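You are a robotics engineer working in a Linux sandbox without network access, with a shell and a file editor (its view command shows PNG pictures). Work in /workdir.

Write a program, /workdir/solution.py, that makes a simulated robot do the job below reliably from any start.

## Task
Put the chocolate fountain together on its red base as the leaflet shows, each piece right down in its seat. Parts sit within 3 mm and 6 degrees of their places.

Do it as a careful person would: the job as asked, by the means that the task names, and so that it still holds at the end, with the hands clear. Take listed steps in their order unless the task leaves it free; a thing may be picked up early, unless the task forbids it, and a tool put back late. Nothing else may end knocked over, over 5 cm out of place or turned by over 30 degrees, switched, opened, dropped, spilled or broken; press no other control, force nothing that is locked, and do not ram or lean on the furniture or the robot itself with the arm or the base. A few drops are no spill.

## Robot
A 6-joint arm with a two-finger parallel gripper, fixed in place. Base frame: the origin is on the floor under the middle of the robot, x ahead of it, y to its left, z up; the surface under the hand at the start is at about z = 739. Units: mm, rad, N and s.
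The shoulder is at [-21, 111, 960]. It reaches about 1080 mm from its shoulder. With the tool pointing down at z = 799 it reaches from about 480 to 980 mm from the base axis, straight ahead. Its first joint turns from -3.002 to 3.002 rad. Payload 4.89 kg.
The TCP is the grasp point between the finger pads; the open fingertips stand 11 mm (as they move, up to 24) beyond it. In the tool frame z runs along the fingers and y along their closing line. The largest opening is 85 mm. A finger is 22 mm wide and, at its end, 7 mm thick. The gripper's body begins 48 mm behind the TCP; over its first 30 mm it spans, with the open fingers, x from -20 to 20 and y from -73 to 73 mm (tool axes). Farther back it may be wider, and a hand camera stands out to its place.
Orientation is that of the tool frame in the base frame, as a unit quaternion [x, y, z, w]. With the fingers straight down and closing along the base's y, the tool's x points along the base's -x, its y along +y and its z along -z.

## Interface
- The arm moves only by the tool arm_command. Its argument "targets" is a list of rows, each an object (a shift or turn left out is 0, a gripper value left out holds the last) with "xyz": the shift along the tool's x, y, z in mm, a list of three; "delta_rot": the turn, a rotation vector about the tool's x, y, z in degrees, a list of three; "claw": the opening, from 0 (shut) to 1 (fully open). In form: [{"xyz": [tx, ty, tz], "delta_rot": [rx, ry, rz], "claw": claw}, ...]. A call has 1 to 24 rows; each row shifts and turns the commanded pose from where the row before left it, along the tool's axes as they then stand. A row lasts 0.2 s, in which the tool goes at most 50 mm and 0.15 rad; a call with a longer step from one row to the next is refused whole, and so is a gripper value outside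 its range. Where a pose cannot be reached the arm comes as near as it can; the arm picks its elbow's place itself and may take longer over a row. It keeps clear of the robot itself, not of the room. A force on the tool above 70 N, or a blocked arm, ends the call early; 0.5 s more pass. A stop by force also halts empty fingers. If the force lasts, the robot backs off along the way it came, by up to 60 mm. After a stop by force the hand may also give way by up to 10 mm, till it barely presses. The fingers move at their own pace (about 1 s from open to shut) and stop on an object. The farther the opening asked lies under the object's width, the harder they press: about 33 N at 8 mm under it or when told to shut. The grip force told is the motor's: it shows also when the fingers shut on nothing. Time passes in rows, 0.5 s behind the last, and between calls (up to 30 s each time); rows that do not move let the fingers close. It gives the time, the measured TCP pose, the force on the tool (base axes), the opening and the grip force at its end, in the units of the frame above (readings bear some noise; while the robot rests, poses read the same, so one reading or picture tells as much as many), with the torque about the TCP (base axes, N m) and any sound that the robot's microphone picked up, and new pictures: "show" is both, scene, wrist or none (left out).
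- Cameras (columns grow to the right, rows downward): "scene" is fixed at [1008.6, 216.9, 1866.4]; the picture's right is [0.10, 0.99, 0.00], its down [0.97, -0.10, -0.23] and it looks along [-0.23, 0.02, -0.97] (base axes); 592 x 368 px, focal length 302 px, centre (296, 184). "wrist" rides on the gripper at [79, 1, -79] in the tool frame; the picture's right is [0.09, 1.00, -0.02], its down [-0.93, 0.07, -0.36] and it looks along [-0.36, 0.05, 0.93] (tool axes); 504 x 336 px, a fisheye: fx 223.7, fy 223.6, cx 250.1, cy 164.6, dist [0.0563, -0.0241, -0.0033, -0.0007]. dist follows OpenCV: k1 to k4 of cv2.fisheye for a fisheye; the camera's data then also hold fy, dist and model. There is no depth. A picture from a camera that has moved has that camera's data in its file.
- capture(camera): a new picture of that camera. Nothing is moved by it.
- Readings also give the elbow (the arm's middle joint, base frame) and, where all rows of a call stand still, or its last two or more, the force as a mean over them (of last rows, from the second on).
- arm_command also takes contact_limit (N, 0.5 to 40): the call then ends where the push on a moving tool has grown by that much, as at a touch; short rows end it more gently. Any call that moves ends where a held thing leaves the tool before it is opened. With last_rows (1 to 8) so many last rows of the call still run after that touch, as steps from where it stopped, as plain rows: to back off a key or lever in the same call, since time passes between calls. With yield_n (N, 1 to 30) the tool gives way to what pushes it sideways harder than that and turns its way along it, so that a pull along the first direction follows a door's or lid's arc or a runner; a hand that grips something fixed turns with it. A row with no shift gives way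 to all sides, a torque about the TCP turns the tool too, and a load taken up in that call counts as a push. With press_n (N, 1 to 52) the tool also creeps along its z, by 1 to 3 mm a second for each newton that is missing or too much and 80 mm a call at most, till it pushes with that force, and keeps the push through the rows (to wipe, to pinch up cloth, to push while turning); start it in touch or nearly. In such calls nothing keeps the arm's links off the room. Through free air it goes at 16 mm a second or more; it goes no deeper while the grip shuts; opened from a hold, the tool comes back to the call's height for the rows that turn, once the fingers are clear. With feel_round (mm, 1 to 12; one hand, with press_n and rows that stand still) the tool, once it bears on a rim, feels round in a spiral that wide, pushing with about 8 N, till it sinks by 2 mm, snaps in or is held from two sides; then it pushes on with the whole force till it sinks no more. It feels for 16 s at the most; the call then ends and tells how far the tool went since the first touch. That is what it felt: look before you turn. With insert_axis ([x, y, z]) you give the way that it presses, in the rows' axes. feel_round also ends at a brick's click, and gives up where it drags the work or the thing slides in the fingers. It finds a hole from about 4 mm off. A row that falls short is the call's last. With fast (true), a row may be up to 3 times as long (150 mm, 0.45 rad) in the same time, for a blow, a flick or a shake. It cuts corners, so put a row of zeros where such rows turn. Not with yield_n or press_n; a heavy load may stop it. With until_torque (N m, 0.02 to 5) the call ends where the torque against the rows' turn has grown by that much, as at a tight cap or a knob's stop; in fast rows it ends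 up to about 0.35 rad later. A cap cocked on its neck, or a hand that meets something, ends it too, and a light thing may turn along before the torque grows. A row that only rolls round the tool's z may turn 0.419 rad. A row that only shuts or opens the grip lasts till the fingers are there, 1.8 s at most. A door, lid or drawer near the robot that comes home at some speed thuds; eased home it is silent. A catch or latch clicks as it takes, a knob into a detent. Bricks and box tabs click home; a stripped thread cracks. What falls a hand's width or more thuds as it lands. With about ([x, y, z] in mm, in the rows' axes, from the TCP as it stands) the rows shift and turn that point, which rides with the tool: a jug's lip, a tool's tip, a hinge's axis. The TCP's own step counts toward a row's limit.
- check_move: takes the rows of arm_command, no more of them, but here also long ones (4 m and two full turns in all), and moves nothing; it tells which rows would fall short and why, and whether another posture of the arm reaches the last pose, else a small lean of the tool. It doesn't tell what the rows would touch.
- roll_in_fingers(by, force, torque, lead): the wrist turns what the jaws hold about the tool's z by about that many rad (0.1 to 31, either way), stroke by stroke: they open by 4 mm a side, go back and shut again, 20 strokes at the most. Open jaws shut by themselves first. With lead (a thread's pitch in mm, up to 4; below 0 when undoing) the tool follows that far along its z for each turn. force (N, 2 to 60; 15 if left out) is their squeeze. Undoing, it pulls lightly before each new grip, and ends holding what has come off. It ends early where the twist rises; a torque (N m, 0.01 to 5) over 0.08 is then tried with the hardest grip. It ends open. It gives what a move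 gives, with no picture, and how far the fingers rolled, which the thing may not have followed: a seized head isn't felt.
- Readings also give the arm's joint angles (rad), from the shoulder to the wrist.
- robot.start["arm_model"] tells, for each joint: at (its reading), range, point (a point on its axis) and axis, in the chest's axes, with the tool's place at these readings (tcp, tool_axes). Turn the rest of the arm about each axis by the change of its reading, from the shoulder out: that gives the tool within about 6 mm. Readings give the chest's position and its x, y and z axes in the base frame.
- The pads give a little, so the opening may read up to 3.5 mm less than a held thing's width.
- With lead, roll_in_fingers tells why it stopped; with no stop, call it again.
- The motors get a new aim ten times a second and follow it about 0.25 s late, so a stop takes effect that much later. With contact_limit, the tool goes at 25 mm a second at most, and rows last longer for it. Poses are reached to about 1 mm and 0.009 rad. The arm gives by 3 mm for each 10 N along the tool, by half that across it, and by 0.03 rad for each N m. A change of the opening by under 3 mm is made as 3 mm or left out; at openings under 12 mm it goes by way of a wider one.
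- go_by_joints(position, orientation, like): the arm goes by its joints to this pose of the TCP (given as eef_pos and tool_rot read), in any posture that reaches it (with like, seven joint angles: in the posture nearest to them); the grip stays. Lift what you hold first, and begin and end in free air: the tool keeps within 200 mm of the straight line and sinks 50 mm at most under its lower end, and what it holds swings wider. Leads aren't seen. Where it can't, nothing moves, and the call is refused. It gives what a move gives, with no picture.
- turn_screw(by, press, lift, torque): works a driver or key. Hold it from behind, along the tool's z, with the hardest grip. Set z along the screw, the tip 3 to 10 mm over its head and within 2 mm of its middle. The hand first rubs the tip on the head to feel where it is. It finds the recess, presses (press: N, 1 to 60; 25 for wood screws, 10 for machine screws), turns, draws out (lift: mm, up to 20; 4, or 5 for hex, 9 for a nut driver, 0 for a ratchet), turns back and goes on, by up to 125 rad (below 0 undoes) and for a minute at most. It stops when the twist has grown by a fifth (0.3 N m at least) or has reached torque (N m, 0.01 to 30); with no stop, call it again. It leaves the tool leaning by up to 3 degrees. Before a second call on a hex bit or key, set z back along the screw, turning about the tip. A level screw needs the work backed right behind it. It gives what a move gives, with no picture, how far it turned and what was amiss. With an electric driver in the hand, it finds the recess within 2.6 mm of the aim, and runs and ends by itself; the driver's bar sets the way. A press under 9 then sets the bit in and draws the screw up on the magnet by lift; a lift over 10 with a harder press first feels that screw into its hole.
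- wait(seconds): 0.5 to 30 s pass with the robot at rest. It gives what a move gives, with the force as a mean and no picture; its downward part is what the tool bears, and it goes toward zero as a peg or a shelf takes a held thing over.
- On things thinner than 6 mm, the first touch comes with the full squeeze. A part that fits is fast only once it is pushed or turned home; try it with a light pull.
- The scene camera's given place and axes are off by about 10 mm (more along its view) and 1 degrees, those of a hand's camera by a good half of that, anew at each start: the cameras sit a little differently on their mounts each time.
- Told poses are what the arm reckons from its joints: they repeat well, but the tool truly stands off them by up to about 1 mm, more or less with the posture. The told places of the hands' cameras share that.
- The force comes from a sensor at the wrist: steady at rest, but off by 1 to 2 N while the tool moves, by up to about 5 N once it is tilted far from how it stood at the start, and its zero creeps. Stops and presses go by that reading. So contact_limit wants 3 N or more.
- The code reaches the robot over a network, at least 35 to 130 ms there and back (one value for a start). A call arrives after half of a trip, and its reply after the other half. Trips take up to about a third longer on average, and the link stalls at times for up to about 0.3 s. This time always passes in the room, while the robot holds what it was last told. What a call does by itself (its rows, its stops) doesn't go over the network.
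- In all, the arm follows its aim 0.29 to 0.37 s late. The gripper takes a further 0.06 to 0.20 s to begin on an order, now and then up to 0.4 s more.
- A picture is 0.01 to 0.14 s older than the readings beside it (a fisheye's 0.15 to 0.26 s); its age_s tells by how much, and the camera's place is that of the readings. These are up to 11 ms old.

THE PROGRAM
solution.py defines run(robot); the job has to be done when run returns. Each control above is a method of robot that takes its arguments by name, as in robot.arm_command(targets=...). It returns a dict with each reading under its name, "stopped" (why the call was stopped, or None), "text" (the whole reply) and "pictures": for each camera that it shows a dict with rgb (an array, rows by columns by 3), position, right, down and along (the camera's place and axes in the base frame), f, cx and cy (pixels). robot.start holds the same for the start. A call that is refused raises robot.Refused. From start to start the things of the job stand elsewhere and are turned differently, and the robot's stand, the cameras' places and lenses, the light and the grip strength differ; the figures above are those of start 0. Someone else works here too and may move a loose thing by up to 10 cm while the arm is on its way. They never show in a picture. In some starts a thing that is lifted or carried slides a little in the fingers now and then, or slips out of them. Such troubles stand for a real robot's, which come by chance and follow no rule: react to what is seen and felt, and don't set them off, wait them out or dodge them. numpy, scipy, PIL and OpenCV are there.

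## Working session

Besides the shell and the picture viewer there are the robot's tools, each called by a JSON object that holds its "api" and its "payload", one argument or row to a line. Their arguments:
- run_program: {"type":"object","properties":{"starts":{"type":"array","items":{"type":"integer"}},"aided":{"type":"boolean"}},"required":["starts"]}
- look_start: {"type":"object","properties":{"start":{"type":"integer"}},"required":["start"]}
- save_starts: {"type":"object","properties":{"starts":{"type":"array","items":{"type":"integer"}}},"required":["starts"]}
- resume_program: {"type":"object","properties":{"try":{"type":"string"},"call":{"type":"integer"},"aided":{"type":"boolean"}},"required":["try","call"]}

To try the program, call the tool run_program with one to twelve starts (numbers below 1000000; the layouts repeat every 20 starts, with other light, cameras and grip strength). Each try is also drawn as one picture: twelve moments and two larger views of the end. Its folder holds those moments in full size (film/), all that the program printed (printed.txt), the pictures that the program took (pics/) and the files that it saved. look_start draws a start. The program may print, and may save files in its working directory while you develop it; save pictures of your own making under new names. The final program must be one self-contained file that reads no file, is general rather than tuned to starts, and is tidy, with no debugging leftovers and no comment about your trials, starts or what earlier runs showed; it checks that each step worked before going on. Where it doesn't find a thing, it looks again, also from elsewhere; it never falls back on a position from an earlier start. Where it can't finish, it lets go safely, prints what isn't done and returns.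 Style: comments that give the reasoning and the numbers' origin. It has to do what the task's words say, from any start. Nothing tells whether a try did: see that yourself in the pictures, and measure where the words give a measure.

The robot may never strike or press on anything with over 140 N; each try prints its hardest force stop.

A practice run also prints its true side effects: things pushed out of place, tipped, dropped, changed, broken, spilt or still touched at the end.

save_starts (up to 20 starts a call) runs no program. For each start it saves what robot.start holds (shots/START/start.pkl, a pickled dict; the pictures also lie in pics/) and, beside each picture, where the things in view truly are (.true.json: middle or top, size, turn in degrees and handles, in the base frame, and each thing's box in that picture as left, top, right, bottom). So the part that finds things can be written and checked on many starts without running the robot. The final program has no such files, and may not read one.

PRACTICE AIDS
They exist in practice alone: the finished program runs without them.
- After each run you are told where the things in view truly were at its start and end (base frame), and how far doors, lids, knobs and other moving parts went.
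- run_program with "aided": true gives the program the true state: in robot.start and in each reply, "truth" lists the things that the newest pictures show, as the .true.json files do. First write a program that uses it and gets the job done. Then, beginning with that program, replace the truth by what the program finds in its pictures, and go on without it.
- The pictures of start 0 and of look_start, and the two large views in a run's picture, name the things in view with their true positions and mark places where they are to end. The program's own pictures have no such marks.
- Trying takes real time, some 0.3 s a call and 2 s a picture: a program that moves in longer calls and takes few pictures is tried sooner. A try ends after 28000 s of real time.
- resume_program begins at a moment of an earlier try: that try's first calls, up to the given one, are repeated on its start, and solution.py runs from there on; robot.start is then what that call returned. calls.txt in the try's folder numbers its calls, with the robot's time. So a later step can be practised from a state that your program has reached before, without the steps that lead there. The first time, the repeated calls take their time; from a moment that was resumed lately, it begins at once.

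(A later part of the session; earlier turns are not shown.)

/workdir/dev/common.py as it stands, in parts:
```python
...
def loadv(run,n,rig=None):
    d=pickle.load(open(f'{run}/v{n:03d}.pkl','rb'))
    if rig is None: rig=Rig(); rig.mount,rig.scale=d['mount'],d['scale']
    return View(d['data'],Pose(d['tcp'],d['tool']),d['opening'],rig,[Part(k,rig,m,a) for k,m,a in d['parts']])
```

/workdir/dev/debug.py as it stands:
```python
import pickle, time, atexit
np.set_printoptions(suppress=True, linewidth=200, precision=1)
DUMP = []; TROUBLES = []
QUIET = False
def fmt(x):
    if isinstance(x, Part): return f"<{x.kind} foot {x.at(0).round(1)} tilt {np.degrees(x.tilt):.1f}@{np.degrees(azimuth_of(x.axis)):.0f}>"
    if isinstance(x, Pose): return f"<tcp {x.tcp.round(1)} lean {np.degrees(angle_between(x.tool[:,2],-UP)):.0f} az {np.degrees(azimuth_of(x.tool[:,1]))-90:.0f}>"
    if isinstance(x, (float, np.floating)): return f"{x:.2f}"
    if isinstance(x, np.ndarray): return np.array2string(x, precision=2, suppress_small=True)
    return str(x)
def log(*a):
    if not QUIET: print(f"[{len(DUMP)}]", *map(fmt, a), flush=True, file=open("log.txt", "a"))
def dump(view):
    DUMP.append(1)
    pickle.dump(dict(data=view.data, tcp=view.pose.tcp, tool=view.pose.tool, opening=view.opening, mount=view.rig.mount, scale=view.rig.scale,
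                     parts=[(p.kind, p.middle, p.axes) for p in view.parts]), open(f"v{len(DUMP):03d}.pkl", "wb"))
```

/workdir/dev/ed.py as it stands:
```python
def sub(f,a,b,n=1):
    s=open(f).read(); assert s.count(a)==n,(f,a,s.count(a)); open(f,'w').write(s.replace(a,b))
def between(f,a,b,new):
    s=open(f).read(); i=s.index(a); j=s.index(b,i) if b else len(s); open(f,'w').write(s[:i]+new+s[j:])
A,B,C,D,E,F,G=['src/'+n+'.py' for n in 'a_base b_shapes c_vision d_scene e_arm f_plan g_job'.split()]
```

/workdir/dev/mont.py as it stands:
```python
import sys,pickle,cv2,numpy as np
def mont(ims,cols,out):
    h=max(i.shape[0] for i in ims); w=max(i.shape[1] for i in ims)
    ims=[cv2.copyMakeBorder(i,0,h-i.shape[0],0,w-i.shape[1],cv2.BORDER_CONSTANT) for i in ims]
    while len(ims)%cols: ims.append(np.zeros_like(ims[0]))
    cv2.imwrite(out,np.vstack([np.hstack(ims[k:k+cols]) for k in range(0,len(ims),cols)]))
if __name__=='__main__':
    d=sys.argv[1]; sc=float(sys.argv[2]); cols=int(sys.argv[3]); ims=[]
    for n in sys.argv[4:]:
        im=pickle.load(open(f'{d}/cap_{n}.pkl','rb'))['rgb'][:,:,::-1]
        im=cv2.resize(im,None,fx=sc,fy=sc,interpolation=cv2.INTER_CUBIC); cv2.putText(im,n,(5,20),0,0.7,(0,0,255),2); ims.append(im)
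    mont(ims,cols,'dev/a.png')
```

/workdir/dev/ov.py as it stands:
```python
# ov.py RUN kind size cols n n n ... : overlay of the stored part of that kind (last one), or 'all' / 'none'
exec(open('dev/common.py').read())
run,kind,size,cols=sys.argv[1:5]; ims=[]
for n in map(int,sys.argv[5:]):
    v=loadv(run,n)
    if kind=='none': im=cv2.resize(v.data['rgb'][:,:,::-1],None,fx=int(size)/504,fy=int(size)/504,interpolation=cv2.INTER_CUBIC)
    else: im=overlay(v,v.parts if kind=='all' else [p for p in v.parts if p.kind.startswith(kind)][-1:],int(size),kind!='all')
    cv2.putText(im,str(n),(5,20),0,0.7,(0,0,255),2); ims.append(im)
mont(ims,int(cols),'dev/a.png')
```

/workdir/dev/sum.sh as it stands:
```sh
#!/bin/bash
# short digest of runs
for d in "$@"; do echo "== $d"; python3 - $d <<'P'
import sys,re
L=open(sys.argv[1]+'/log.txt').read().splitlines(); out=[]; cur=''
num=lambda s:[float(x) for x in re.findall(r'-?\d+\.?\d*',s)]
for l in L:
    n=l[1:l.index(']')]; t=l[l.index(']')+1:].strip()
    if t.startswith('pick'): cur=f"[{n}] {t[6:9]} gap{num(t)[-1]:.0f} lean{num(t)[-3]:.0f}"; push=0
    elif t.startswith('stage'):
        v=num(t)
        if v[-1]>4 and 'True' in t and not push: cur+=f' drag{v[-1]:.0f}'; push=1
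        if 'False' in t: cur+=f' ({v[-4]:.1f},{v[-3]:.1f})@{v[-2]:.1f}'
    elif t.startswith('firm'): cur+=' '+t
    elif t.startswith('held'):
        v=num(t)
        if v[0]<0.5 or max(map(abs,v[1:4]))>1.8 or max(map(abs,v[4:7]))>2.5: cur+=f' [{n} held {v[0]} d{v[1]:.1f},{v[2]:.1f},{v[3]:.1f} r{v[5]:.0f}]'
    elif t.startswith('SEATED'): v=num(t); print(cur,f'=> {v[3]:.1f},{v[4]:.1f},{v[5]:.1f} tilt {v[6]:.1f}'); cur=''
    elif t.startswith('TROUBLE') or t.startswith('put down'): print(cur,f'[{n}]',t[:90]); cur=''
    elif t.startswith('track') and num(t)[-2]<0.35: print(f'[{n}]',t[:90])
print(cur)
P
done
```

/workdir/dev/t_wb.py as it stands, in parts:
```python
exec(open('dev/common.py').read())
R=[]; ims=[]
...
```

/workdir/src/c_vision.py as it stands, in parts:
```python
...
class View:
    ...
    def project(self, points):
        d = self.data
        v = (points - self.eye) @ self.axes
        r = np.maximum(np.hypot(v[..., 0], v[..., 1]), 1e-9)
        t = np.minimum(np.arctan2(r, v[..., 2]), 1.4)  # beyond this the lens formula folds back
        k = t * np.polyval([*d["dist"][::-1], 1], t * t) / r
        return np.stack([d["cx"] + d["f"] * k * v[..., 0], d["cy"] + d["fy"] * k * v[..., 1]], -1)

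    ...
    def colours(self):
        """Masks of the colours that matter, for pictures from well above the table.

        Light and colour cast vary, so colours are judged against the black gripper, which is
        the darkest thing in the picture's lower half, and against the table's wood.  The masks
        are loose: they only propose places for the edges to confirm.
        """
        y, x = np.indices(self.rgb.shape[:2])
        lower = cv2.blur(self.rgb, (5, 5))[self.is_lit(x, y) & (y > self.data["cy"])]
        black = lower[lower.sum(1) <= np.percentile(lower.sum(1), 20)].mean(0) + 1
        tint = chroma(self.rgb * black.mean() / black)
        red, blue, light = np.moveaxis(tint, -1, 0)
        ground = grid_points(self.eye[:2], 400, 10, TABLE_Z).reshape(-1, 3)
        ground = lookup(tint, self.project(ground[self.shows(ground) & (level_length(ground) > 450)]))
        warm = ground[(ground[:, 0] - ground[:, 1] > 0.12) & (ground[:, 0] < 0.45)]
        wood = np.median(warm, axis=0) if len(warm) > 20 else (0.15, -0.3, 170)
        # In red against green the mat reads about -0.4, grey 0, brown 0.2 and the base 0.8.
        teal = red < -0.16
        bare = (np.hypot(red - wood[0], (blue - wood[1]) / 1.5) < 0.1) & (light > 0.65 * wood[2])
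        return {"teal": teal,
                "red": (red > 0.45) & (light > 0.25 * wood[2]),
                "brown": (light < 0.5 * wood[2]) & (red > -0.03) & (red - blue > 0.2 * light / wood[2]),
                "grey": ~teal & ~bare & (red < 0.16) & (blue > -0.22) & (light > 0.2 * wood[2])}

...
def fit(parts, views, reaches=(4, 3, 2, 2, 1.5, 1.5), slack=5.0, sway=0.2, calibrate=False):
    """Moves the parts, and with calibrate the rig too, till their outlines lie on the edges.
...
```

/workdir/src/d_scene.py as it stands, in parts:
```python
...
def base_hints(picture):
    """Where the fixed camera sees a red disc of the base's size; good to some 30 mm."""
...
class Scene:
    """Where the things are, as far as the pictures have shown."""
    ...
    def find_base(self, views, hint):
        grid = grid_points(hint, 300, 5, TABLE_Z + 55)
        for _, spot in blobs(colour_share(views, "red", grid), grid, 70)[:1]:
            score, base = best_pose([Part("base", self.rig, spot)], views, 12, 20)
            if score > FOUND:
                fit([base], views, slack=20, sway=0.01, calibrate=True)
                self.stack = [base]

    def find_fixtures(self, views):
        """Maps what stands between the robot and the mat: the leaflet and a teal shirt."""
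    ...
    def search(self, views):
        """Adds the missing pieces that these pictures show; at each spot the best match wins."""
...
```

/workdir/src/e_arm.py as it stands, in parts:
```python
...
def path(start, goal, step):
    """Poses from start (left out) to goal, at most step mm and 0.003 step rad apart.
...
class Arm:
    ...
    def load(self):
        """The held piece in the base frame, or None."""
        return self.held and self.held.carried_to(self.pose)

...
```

View /workdir/dev/a.png

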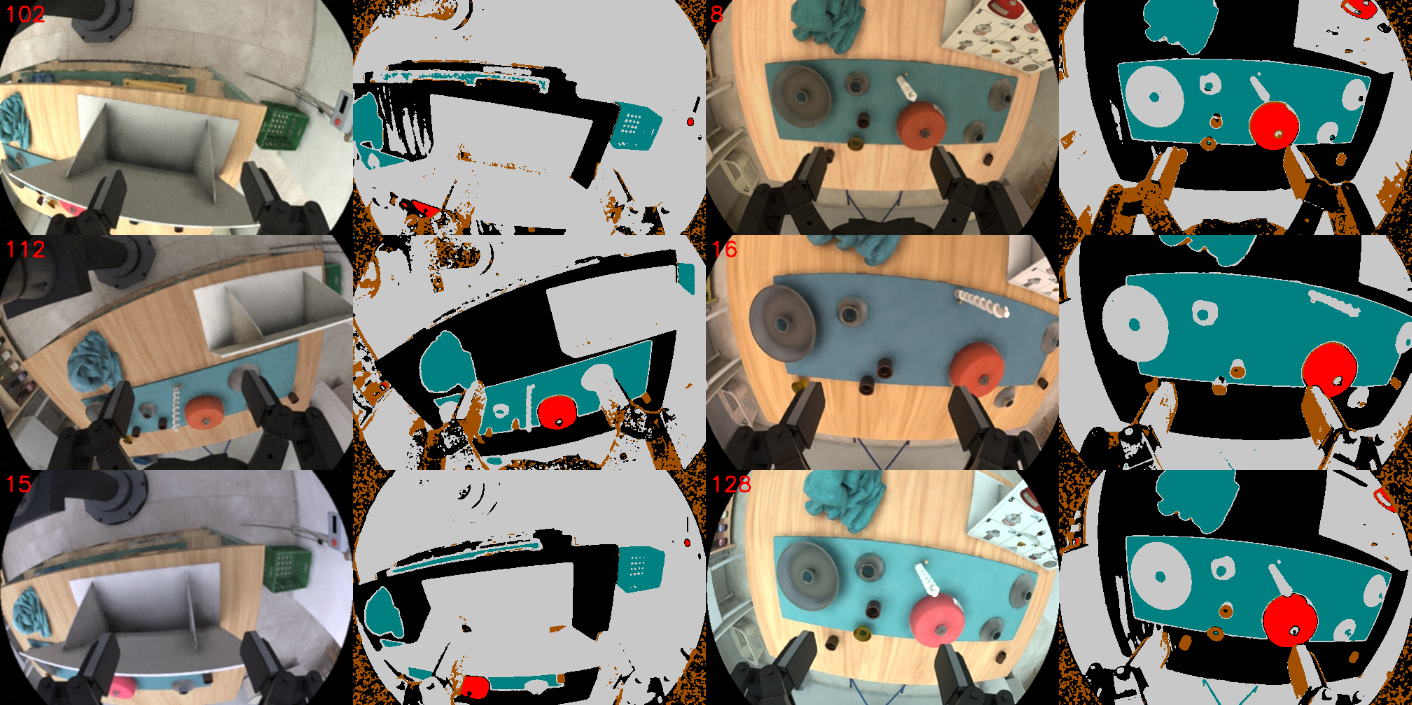

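```bash
cd /workdir && python3 - <<'E'
exec(open('dev/ed.py').read())
sub(C,'(red > -0.03) & (red - blue > 0.2 * light / wood[2])','(red > -0.08) & (red - blue > 0.6 * light / wood[2] - 0.17)')
E
cat > dev/t_det.py <<'E'
import sys; runs=sys.argv[1:]; sys.argv=['']
exec(open('dev/t_plan.py').read())
for d in runs:
    st=pickle.load(open(d+'/start.pkl','rb')); D=pickle.load(open(d+'/scene.pkl','rb'))
    sc=Scene(); t0=time.time(); rig=sc.rig
    if os.path.exists(d+'/cap_s0.pkl'): S=[load(f'{d}/cap_s{k}.pkl',rig) for k in range(3)]; C=[load(f,rig) for f in sorted(glob.glob(d+'/cap_c*.pkl'))]
    else:
        n=int(open(d+'/log.txt').readline().split(']')[0][1:]); V=[loadv(d,k,rig) for k in range(1,n+1)]; S,C=V[:5],V[5:]
        for v in V: v.parts=[]
    sc.find_base(S,base_hints(st['pictures']['scene'])[0])
    fit(sc.stack,S+C,reaches=(12,12,10,8,6,4,3,2,2,1.5,1.5),slack=20,sway=0.01,calibrate=True)
    sc.find_fixtures(S)
    def err(p): return min([np.linalg.norm(p.middle-m) for k,m,a in D['parts'] if k==p.kind] or [0])
    L=[]; log=lambda *a:L.append(a)
    sc.search(S+C)
    sco={id(p):x for _,p,x in L}
    print(d[-2:],round(time.time()-t0),len(L),len(sc.parts),'min %.2f'%min(sco[id(p)] for p in sc.loose),'err %.1f'%max(map(err,sc.parts)),'leaf',(sc.fixtures[:1400].mean(0)-D['fixtures'][:1400].mean(0)).round() if d[5:8]>'015' else '',len(sc.fixtures),'wrong:',' '.join(f"{p.kind[:3]}:{sc_:.2f}" for _,p,sc_ in sorted(L,key=lambda a:-a[2]) if sc_>0.45 and err(p)>6))
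E
(python3 dev/t_det.py runs/017* runs/016* > dev/o1.txt 2>&1 & python3 dev/t_det.py runs/009* runs/014_start1[03] > dev/o2.txt 2>&1; wait); cat dev/o1.txt dev/o2.txt
```

```text
35 20 27 10 min 0.59 err 1.4 leaf [-0.  1.  0.] 1888 wrong: col:0.51
36 20 27 10 min 0.62 err 1.0 leaf [-1. -0.  0.] 1638 wrong: col:0.52 cro:0.52 sma:0.46 col:0.45
37 18 27 10 min 0.58 err 1.6 leaf [ 1. 45.  0.] 2228 wrong: col:0.53 cro:0.50
38 20 27 10 min 0.53 err 1.8 leaf [ 2. -3.  0.] 1743 wrong: col:0.48 aug:0.46
39 19 27 10 min 0.54 err 0.9 leaf [ 1. -1.  0.] 1608 wrong: aug:0.53 col:0.52 cro:0.52 cro:0.51 sma:0.47
40 19 27 10 min 0.64 err 0.7 leaf [ 0. -1.  0.] 1718 wrong: col:0.48 cro:0.47 cro:0.46
41 22 27 10 min 0.62 err 0.7 leaf [-2.  1.  0.] 1633 wrong: col:0.51 sma:0.49 cro:0.49 cro:0.49
42 21 27 10 min 0.61 err 2.3 leaf [0. 4. 0.] 1893 wrong: cro:0.51 col:0.50 med:0.46 cro:0.46
11 20 27 10 min 0.68 err 2.4 leaf [ 2.  7. -0.] 1983 wrong: cro:0.50 col:0.49 med:0.48 cro:0.47 sma:0.46
12 22 27 10 min 0.68 err 0.6 leaf [0. 0. 0.] 1668 wrong: col:0.51 cro:0.49 cro:0.46 med:0.46
14 19 27 10 min 0.59 err 0.8 leaf [ 2. -1.  0.] 1718 wrong: col:0.48 cro:0.48 sma:0.46
17 19 27 10 min 0.57 err 1.3 leaf [0. 3. 0.] 1853 wrong: col:0.53 cro:0.48 sma:0.48
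24 19 27 10 min 0.62 err 0.8 leaf [0. 0. 0.] 1708 wrong: cro:0.53 col:0.51 sma:0.45
28 21 27 10 min 0.59 err 1.1 leaf [3. 2. 0.] 1408 wrong: cro:0.56 cro:0.53 med:0.49 col:0.46
20 17 27 10 min 0.60 err 0.6 leaf  1643 wrong: col:0.55 col:0.46 sma:0.45
21 18 27 10 min 0.61 err 7.1 leaf  1788 wrong: bas:0.61 col:0.50 cro:0.48 sma:0.48 cro:0.46
22 16 27 10 min 0.66 err 5.3 leaf  1663 wrong: col:0.50 cro:0.46
23 16 27 10 min 0.55 err 4.0 leaf  2008 wrong: med:0.48 cro:0.47 med:0.46 sma:0.45
24 16 27 10 min 0.65 err 0.7 leaf  1688 wrong: col:0.55 cro:0.54 cro:0.46 sma:0.46
25 16 26 10 min 0.67 err 1.0 leaf  1968 wrong: col:0.49 cro:0.47
26 15 27 10 min 0.64 err 0.8 leaf  2038 wrong: cro:0.49 sma:0.47 cro:0.47 col:0.46
27 16 27 10 min 0.66 err 1.9 leaf  1663 wrong: cro:0.52 col:0.51 sma:0.45
28 17 27 10 min 0.59 err 1.0 leaf  1408 wrong: cro:0.58 cro:0.51 col:0.49
29 18 27 10 min 0.64 err 0.9 leaf  1653 wrong: col:0.53 cro:0.48 cro:0.46
10 20 27 10 min 0.68 err 1.6 leaf  1408 wrong: sma:0.48 col:0.48 med:0.46
13 21 27 10 min 0.71 err 0.7 leaf  1868 wrong: col:0.52 cro:0.48 med:0.48 aug:0.46 cro:0.45
```

```bash
cd /workdir && grep -v "cand\|stock <[cmls]" runs/017_start35/log.txt | sed -n '/pick <auger/,$p' | cut -c1-210 | head -40
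```

```text
[47] pick <auger foot [627.7  50.7 758.1] tilt 91.7@-103> <tcp [613.8 -34.3 774. ] lean 25 az -13> gap 7.93
[48]   seen <auger foot [628.   50.5 759.5] tilt 92.0@-103> 0.77
[49]   seen <auger foot [627.7  50.2 760.2] tilt 92.7@-102> 0.81
[49]   stopped: row 6: the force on the tool changed by <tcp [614.2 -35.2 784.9] lean 25 az -12> short [ -0.17   0.16 -10.25] F [0.5, -1.1, 0.5]
[49] TROUBLE the hand touched something on its way to the auger
[54]   stock <auger foot [627.7  50.2 760.2] tilt 92.7@-102>
[55] pick <auger foot [627.7  50.2 760.2] tilt 92.7@-102> <tcp [614.1 -34.7 774.7] lean 25 az -12> gap 8.83
[56]   seen <auger foot [627.6  50.2 760.5] tilt 92.8@-102> 0.85
[57]   seen <auger foot [627.4  50.1 760.5] tilt 93.0@-102> 0.78
[57]   stopped: row 6: the force on the tool changed by <tcp [613.8 -34.6 784.6] lean 25 az -12> short [  0.09  -0.37 -10.15] F [0.9, -0.1, 0.7]
[57] TROUBLE the hand touched something on its way to the auger
[62]   stock <auger foot [627.4  50.1 760.5] tilt 93.0@-102>
[63] pick <auger foot [627.4  50.1 760.5] tilt 93.0@-102> <tcp [613.9 -34.9 774.5] lean 25 az -12> gap 8.65
[64]   seen <auger foot [627.5  50.7 759. ] tilt 92.5@-102> 0.81
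[65]   seen <auger foot [627.3  50.7 758.9] tilt 92.3@-102> 0.69
[65]   stopped: row 6: the force on the tool changed by <tcp [614.3 -34.5 781.7] lean 25 az -12> short [-0.44  0.47 -7.74] F [1.5, -0.5, 2.3]
[65] TROUBLE the hand touched something on its way to the auger
```

```bash
cd /workdir && grep -v "cand\|stock <[cmls]" runs/017_start35/log.txt | sed -n '2,/pick <auger/p' | cut -c1-210 | grep -v "^\[11\]   <[cmls]" | head -40; python3 dev/ov.py runs/017_start35 all 500 3 12 13 14 26 27 49
```

```text
[11]   <base foot [810.3 172.6 748.6] tilt 0.4@-3> 0.85
[11]   <auger foot [659.4 119.2 742.8] tilt 0.3@-82> 0.75
[11]   <basin foot [ 752.6 -233.5  747.8] tilt 0.8@96> 0.65
[12] pick <basin foot [ 752.6 -233.5  747.8] tilt 0.8@96> <tcp [ 748.4 -230.2  781.7] lean 26 az -34> gap 36.43
[13]   seen <basin foot [ 752.6 -232.9  748.7] tilt 0.3@87> 0.62
[14]    there? <basin foot [ 752.6 -232.9  748.7] tilt 0.3@87> 0.05 1 [ 0.13 -0.16 -0.09]
[14] TROUBLE the basin does not lie as it was seen before
[19]    there? <small tier foot [667.4 -40.2 747.5] tilt 3.5@-36> 0.48 3 [-0.85 -0.02 -2.05]
[19]   stock <auger foot [659.4 119.2 742.8] tilt 0.3@-82>
[19]   stock <basin foot [ 753.9 -140.9  748.6] tilt 0.2@103>
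[20] pick <basin foot [ 753.9 -140.9  748.6] tilt 0.2@103> <tcp [ 748.9 -139.8  782.4] lean 25 az -11> gap 34.77
[21]   seen <basin foot [ 753.8 -140.8  748.7] tilt 0.2@115> 0.64
[22]   seen <basin foot [ 753.8 -140.6  748.7] tilt 0.2@118> 0.69
[23]   seen <basin foot [ 753.8 -140.5  748.6] tilt 0.2@133> 0.79
[24]   held 0.74 d [0.39 0.6  0.26] rot [-0.03  0.28  0.01] <basin foot [ 753.4 -140.1  748.4] tilt 0.1@28> w 40.30 F [0.04, -0.02, 1.22]
[25]   held 0.71 d [ 0.06  0.   -0.19] rot [-0.    0.06  0.  ] <basin foot [ 753.6 -139.7  817.6] tilt 0.2@16> w 40.30 F [0.13, 0.11, -1.61]
[26]   held 0.65 d [ 0.71 -0.15  0.39] rot [ 0.11 -0.14 -0.05] <basin foot [809.9 172.7 907. ] tilt 0.3@-157> w 39.90 F [0.44, -0.61, -1.34]
[26]    there? <base foot [810.3 172.6 748.6] tilt 0.4@-3> 0.30 1 [-0.21  0.29  3.11]
[26] TROUBLE the fountain is no longer where it was
[26] put down <tcp [671.  287.7 846.6] lean 65 az 90> <basin foot [670.3 252.9 842.5] tilt 90.0@90>
[27]   held 0.79 d [ 0.53  0.12 -0.07] rot [-0.03  0.07  0.01] <basin foot [670.4 252.5 912.9] tilt 90.3@90> w 39.90 F [-0.57, -0.36, -2.0]
[27]   stopped: row 19: the force on the tool changed b <tcp [670.8 286.9 844.8] lean 65 az 90> short [ 0.22  0.83 -8.22] F [-0.8, -0.4, 0.4]
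[29]   released <basin foot [670.1 251.9 841.4] tilt 90.4@90> -> 0.07 <basin foot [666.1 247.9 844. ] tilt 90.6@90>
[29] TROUBLE there is no clear way for the arm
[34]    there? <auger foot [659.4 119.2 742.8] tilt 0.3@-82> -0.07 3 [2.01 3.41 0.71]
[34]    there? <basin foot [670.1 251.9 841.4] tilt 90.4@90> 0.05 3 [-5.9  -5.65 -1.21]
[34]   stock <auger foot [627.7  50.7 758.1] tilt 91.7@-103>
[34]   stock <basin foot [646.  190.8 748.5] tilt 0.4@-144>
[35] pick <basin foot [646.  190.8 748.5] tilt 0.4@-144> <tcp [644.3 195.5 782.4] lean 25 az -72> gap 36.89
[36]   seen <basin foot [646.4 191.1 748.7] tilt 0.2@-164> 0.57
[37]   seen <basin foot [646.5 191.2 748.6] tilt 0.0@-124> 0.54
[38]   seen <basin foot [646.7 191.3 748.5] tilt 0.1@10> 0.66
[39]   held 0.68 d [0.12 0.73 0.01] rot [-0.01  0.12  0.01] <basin foot [647.  191.6 748.5] tilt 0.2@-42> w 39.10 F [-0.82, -0.23, 0.55]
[40]   held 0.66 d [-0.2   0.23 -0.26] rot [ 0.07  0.02 -0.03] <basin foot [647.5 191.1 819. ] tilt 0.2@-27> w 39.10 F [-0.92, -0.18, -1.72]
[41]   held 0.67 d [ 0.38 -0.12  0.1 ] rot [ 0.03 -0.01 -0.02] <basin foot [810.6 172.5 907.5] tilt 0.3@-154> w 39.10 F [0.55, -1.25, -2.0]
[41]    there? <base foot [810.3 172.6 748.6] tilt 0.4@-3> 0.36 1 [-3.33 -0.59  6.52]
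[41]    there? <base foot [810.3 172.6 748.6] tilt 0.4@-3> 0.36 1 [-3.33 -0.59  6.52]
[41]  stage 31 nudge [0. 0. 0.] 25 arrived True off [ 1.09 -0.06 30.55] push 1.20
[42]   held 0.70 d [ 0.22 -0.1   0.22] rot [-0.01  0.06  0.  ] <basin foot [811.8 172.4 838. ] tilt 0.3@5> w 39.10 F [0.49, -0.78, -0.88]
[42]  stage 14 nudge [0. 0. 0.] 25 arrived True off [-0.88  0.27 14.09] push 1.40
```

View /workdir/dev/a.png

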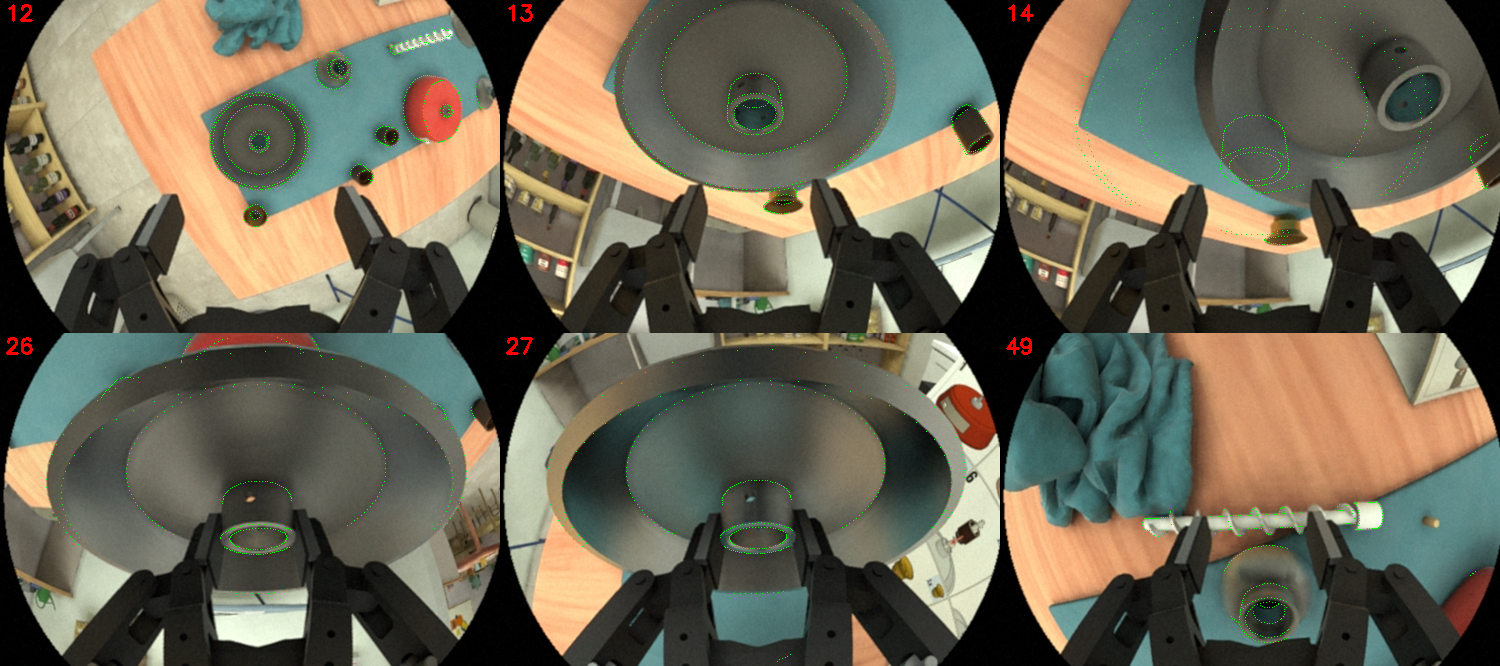

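```bash
cd /workdir && for s in 38 39 41; do echo == $s; grep -B3 "SLIP" runs/017_start$s/log.txt | grep "SLIP\|held 0" | cut -c1-170; done; grep "pick <aug\|stock <aug" runs/017_start38/log.txt | cut -c1-170;  grep "pick <sm\|stock <sm" runs/017_start39/log.txt | cut -c1-170 | tail -4; grep "cand <sm" runs/017_start39/log.txt | tail -12 | cut -c1-100; dev/sum.sh runs/017_start3[689] runs/017_start4* | grep -v "^\[[0-9]*\] ... gap[0-9]* lean[0-9]* \(drag[0-9]* \)\?([-0-9.,]*)@[-0-9.]* =>" | cut -c1-190
```

```text
== 38
[28]   held 0.75 d [-0.08 -0.12 -0.1 ] rot [ 0.15 -0.02 -0.14] <auger foot [512.7 320.5 742.6] tilt 0.1@120> w 18.80 F [-2.96, -2.06, 0.97]
[29]   held 0.77 d [ 0.   -0.31 -0.15] rot [ 0.01  0.01 -0.  ] <auger foot [512.6 320.1 812.5] tilt 0.1@84> w 18.80 F [-3.01, -2.26, -0.78]
[29]   SLIP at <tcp [512.9 318.3 979.7] lean 42 az 27> 0.00 stopped in row 4: the held thing left the tool; the commanded pose is now the measured one
== 39
[68]   held 0.72 d [-0.07  0.32 -0.  ] rot [-0.06 -0.01  0.05] <column piece foot [739.6 -71.6 751.3] tilt 0.1@142> w 36.00 F [1.08, -0.32, -1.02]
[69]   held 0.72 d [-0.16  0.11  0.11] rot [-0.05 -0.07  0.04] <column piece foot [739.7 -72.1 820.9] tilt 0.4@11> w 36.00 F [0.68, -0.06, -1.83]
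[69]   SLIP at <tcp [735.2 -78.6 859.2] lean 40 az 26> 0.00 stopped in row 13: the held thing left the tool; the commanded pose is now the measured one
[98]   held 0.70 d [-0.02  0.5   0.07] rot [-0.09  0.14  0.08] <medium tier foot [781.6 303.5 750.7] tilt 0.6@-43> w 34.80 F [0.25, -0.43, 0.35]
[98]   SLIP at <tcp [775.8 307.8 822. ] lean 42 az -37> 0.00 stopped in row 6: the held thing left the tool; the commanded pose is now the measured one
[143]   held 0.60 d [ 0.22  0.66 -0.23] rot [-0.04 -0.11  0.04] <small tier foot [581.5 -29.2 751.1] tilt 0.2@-49> w 34.80 F [0.98, -0.39, 0.47]
[144]   held 0.73 d [ 0.    0.11 -0.01] rot [ 0.04 -0.07 -0.04] <small tier foot [583.  -29.7 821.2] tilt 0.3@-58> w 34.80 F [0.7, -0.08, -0.48]
[144]   SLIP at <tcp [589.  -35.2 886.8] lean 24 az 59> 0.00 stopped in row 7: the held thing left the tool; the commanded pose is now the measured one
[154]   held 0.61 d [ 0.06  0.29 -0.13] rot [-0.04  0.16  0.03] <small tier foot [586.9 -38.4 751.6] tilt 0.2@-66> w 35.60 F [0.35, -0.36, 0.95]
[155]   held 0.73 d [ 0.07  0.07 -0.05] rot [-0.08  0.01  0.06] <small tier foot [586.6 -38.9 821.9] tilt 0.1@-56> w 35.60 F [0.46, -0.34, -0.66]
[155]   SLIP at <tcp [653.2  37.  987. ] lean 35 az 12> 0.00 stopped in row 10: the held thing left the tool; the commanded pose is now the measured one
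== 41
[61]   held 0.65 d [ 0.19 -0.28  0.05] rot [-0.05 -0.02  0.04] <large tier foot [603.4 414.9 754.6] tilt 0.0@24> w 37.20 F [-0.19, 1.1, 1.05]
[61]   SLIP at <tcp [604.2 407.  871.7] lean 42 az -262> 2.90 stopped in row 9: the held thing left the tool; the commanded pose is now the measured one
[85]   held 0.71 d [0.06 0.39 0.  ] rot [ 0.02  0.03 -0.02] <column piece foot [727.9  26.3 754.9] tilt 0.3@-59> w 36.70 F [0.13, 1.08, 1.02]
[85]   SLIP at <tcp [727.1  19.2 849.5] lean 42 az 77> 0.00 stopped in row 7: the held thing left the tool; the commanded pose is now the measured one
[24] pick <auger foot [513.  320.3 742.2] tilt 0.1@175> <tcp [505.3 317.5 870.2] lean 42 az 20> gap 46.12
[34]   stock <auger foot [513.2 323.2 742.5] tilt 0.2@96>
[35] pick <auger foot [513.2 323.2 742.5] tilt 0.2@96> <tcp [508.1 317.5 870.5] lean 42 az 51> gap 30.64
[124]   stock <small tier foot [581.9 -27.6 750.4] tilt 0.1@-5>
[139] pick <small tier foot [581.9 -27.6 750.4] tilt 0.1@-5> <tcp [587.3 -33.6 796.5] lean 42 az -228> gap 36.99
[149]   stock <small tier foot [586.1 -37.8 748.9] tilt 6.1@-7>
[150] pick <small tier foot [586.1 -37.8 748.9] tilt 6.1@-7> <tcp [597.6 -37.2 794.8] lean 40 az -169> gap 31.13
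[203] cand <small tier foot [ 271.9 -368.5  754.1] tilt 13.0@117> 0.16
[203] cand <small tier foot [ 93.2 432.9 760.2] tilt 6.3@114> 0.15
[203] cand <small tier foot [ 165.5 -461.   745.8] tilt 9.2@55> 0.09
[203] cand <small tier foot [733.5 130.  940.2] tilt 0.1@-66> 0.35
[203] cand <small tier foot [ 271.9 -368.5  754.1] tilt 13.0@117> 0.16
[203] cand <small tier foot [ 93.2 432.9 760.2] tilt 6.3@114> 0.15
[203] cand <small tier foot [ 165.5 -461.   745.8] tilt 9.2@55> 0.09
[203] cand <small tier foot [629.8 167.  755.8] tilt 16.2@91> 0.19
[203] cand <small tier foot [ 378.3 -494.6  750.2] tilt 8.9@-44> 0.13
[203] cand <small tier foot [102.4 658.5 755. ] tilt 17.2@152> 0.20
[203] cand <small tier foot [180.4 400.8 747.5] tilt 14.6@16> 0.15
[203] cand <small tier foot [733.5 130.  940.2] tilt 0.1@-66> 0.35
== runs/017_start36

== runs/017_start38
[24] aug gap46 lean42 [29] TROUBLE the auger slipped out of the fingers
[103] col gap35 lean45 [109 held 0.75 d-0.7,-0.2,-0.4 r-3] drag15 (0.1,-0.2)@0.2 => 0.5,0.1,-0.1 tilt 0.2
[131] cro gap60 lean38 [133] TROUBLE the crown does not lie as it was seen before
[139] cro gap39 lean42 [143 held 0.49 d0.1,-0.1,-0.0 r-0] (0.1,0.1)@0.1 => 0.5,-0.2,-0.4 tilt 0.4

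== runs/017_start39
[36] col gap60 lean37 drag15 (-0.3,-0.1)@5.8 firm -0.64 => -0.2,0.3,-0.9 tilt 1.6
[50] lar gap34 lean42 (0.1,0.2)@0.7 [61 held 0.48 d-0.3,0.1,-0.1 r0] => -0.5,0.1,0.9 tilt 0.2
[64] col gap60 lean43 [69] TROUBLE the column piece slipped out of the fingers
[80] col gap42 lean42 drag13 [90 held 0.49 d-0.2,-0.1,-0.0 r-0] (0.1,-0.3)@-0.3 => 0.3,0.1,-0.2 tilt 1.2
[94] med gap39 lean42 [98] TROUBLE the medium tier slipped out of the fingers
[118] col gap47 lean0 [119] TROUBLE the column piece does not lie as it was seen before
[139] sma gap37 lean42 [144] TROUBLE the small tier slipped out of the fingers
[150] sma gap31 lean40 [155] TROUBLE the small tier slipped out of the fingers
 [171] TROUBLE the small tier is not to be seen
 [187] TROUBLE the small tier is not to be seen
 [203] TROUBLE the small tier is not to be seen

== runs/017_start40
[12] bas gap30 lean25 [18 held 0.72 d2.0,0.3,4.0 r-0] (-0.7,-0.2)@-0.1 => -1.3,-0.5,0.6 tilt 0.2
[36] col gap32 lean40 drag11 [46 held 0.49 d-0.0,0.1,0.1 r-0] (-0.1,-0.2)@-0.4 => -0.1,0.2,-0.6 tilt 0.7

== runs/017_start41
[36] col gap28 lean42 [37] TROUBLE the column piece does not lie as it was seen before
[57] lar gap42 lean42 [61] TROUBLE the large tier slipped out of the fingers
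[81] col gap31 lean42 [85] TROUBLE the column piece slipped out of the fingers

== runs/017_start42
```

```bash
cd /workdir && cat > dev/crops.py <<'E'
# crops.py RUN x y z halfmm cols n... : crops round a world point
exec(open('dev/common.py').read())
run=sys.argv[1]; P=np.array(sys.argv[2:5],float); half=float(sys.argv[5]); ims=[]
for n in map(int,sys.argv[7:]):
    v=loadv(run,n); c=v.project(P); r=half*v.data['f']/np.linalg.norm(v.eye-P); S=170/r
    im=cv2.warpAffine(v.data['rgb'][:,:,::-1],np.array([[S,0,170-S*c[0]],[0,S,170-S*c[1]]]),(340,340),flags=cv2.INTER_CUBIC)
    cv2.putText(im,str(n),(5,20),0,0.7,(0,0,255),2); ims.append(im)
mont(ims,int(sys.argv[6]),'dev/a.png')
E
python3 dev/crops.py runs/017_start39 638 166 774 90 4 157 158 162 163 164 165 166 168; grep "^\[11[89]\]\|^\[124\].*stock" runs/017_start39/log.txt | cut -c1-200;  grep "^\[3[67]\]\|^\[42\].*stock <col" runs/017_start41/log.txt | cut -c1-200; grep "^\[13[123]\]\|^\[138\].*stock" runs/017_start38/log.txt | cut -c1-200
```

```text
[118] pick <column piece foot [797.2 -78.7 762.7] tilt 77.2@169> <tcp [778.  -75.1 779.1] lean 0 az -11> gap 46.76
[119]    there? <column piece foot [797.2 -78.7 762.7] tilt 77.2@169> 0.45 1 [-4.09  1.37  4.72]
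[119] TROUBLE the column piece does not lie as it was seen before
[124]   stock <column piece foot [753.9 -75.9 768.2] tilt 90.3@3>
[124]   stock <crown foot [870.8 -12.5 739.2] tilt 3.3@-40>
[124]   stock <small tier foot [581.9 -27.6 750.4] tilt 0.1@-5>
[36] pick <column piece foot [871.2 478.7 743.2] tilt 1.0@76> <tcp [863.6 481.4 781.5] lean 42 az -14> gap 27.77
[37]    there? <column piece foot [871.2 478.7 743.2] tilt 1.0@76> 0.04 1 [-5.47 -0.07  0.81]
[37] TROUBLE the column piece does not lie as it was seen before
[42]   stock <column piece foot [896.7 396.8 742.8] tilt 0.6@163>
[42]   stock <column piece foot [729.2  26.  754.4] tilt 0.5@128>
[42]   stock <column piece foot [794.9 -85.9 753.9] tilt 0.8@112>
[131] pick <crown foot [872.3 -64.1 731.6] tilt 4.4@-50> <tcp [866.6 -63.6 769. ] lean 38 az -20> gap 60
[132]   seen <crown foot [872.6 -65.2 731.6] tilt 0.4@14> 0.72
[133]    there? <crown foot [872.6 -65.2 731.6] tilt 0.4@14> 0.10 1 [-2.35  2.88 -0.97]
[133] TROUBLE the crown does not lie as it was seen before
[138]   stock <crown foot [ 803.3 -120.4  731.9] tilt 0.2@-74>
```

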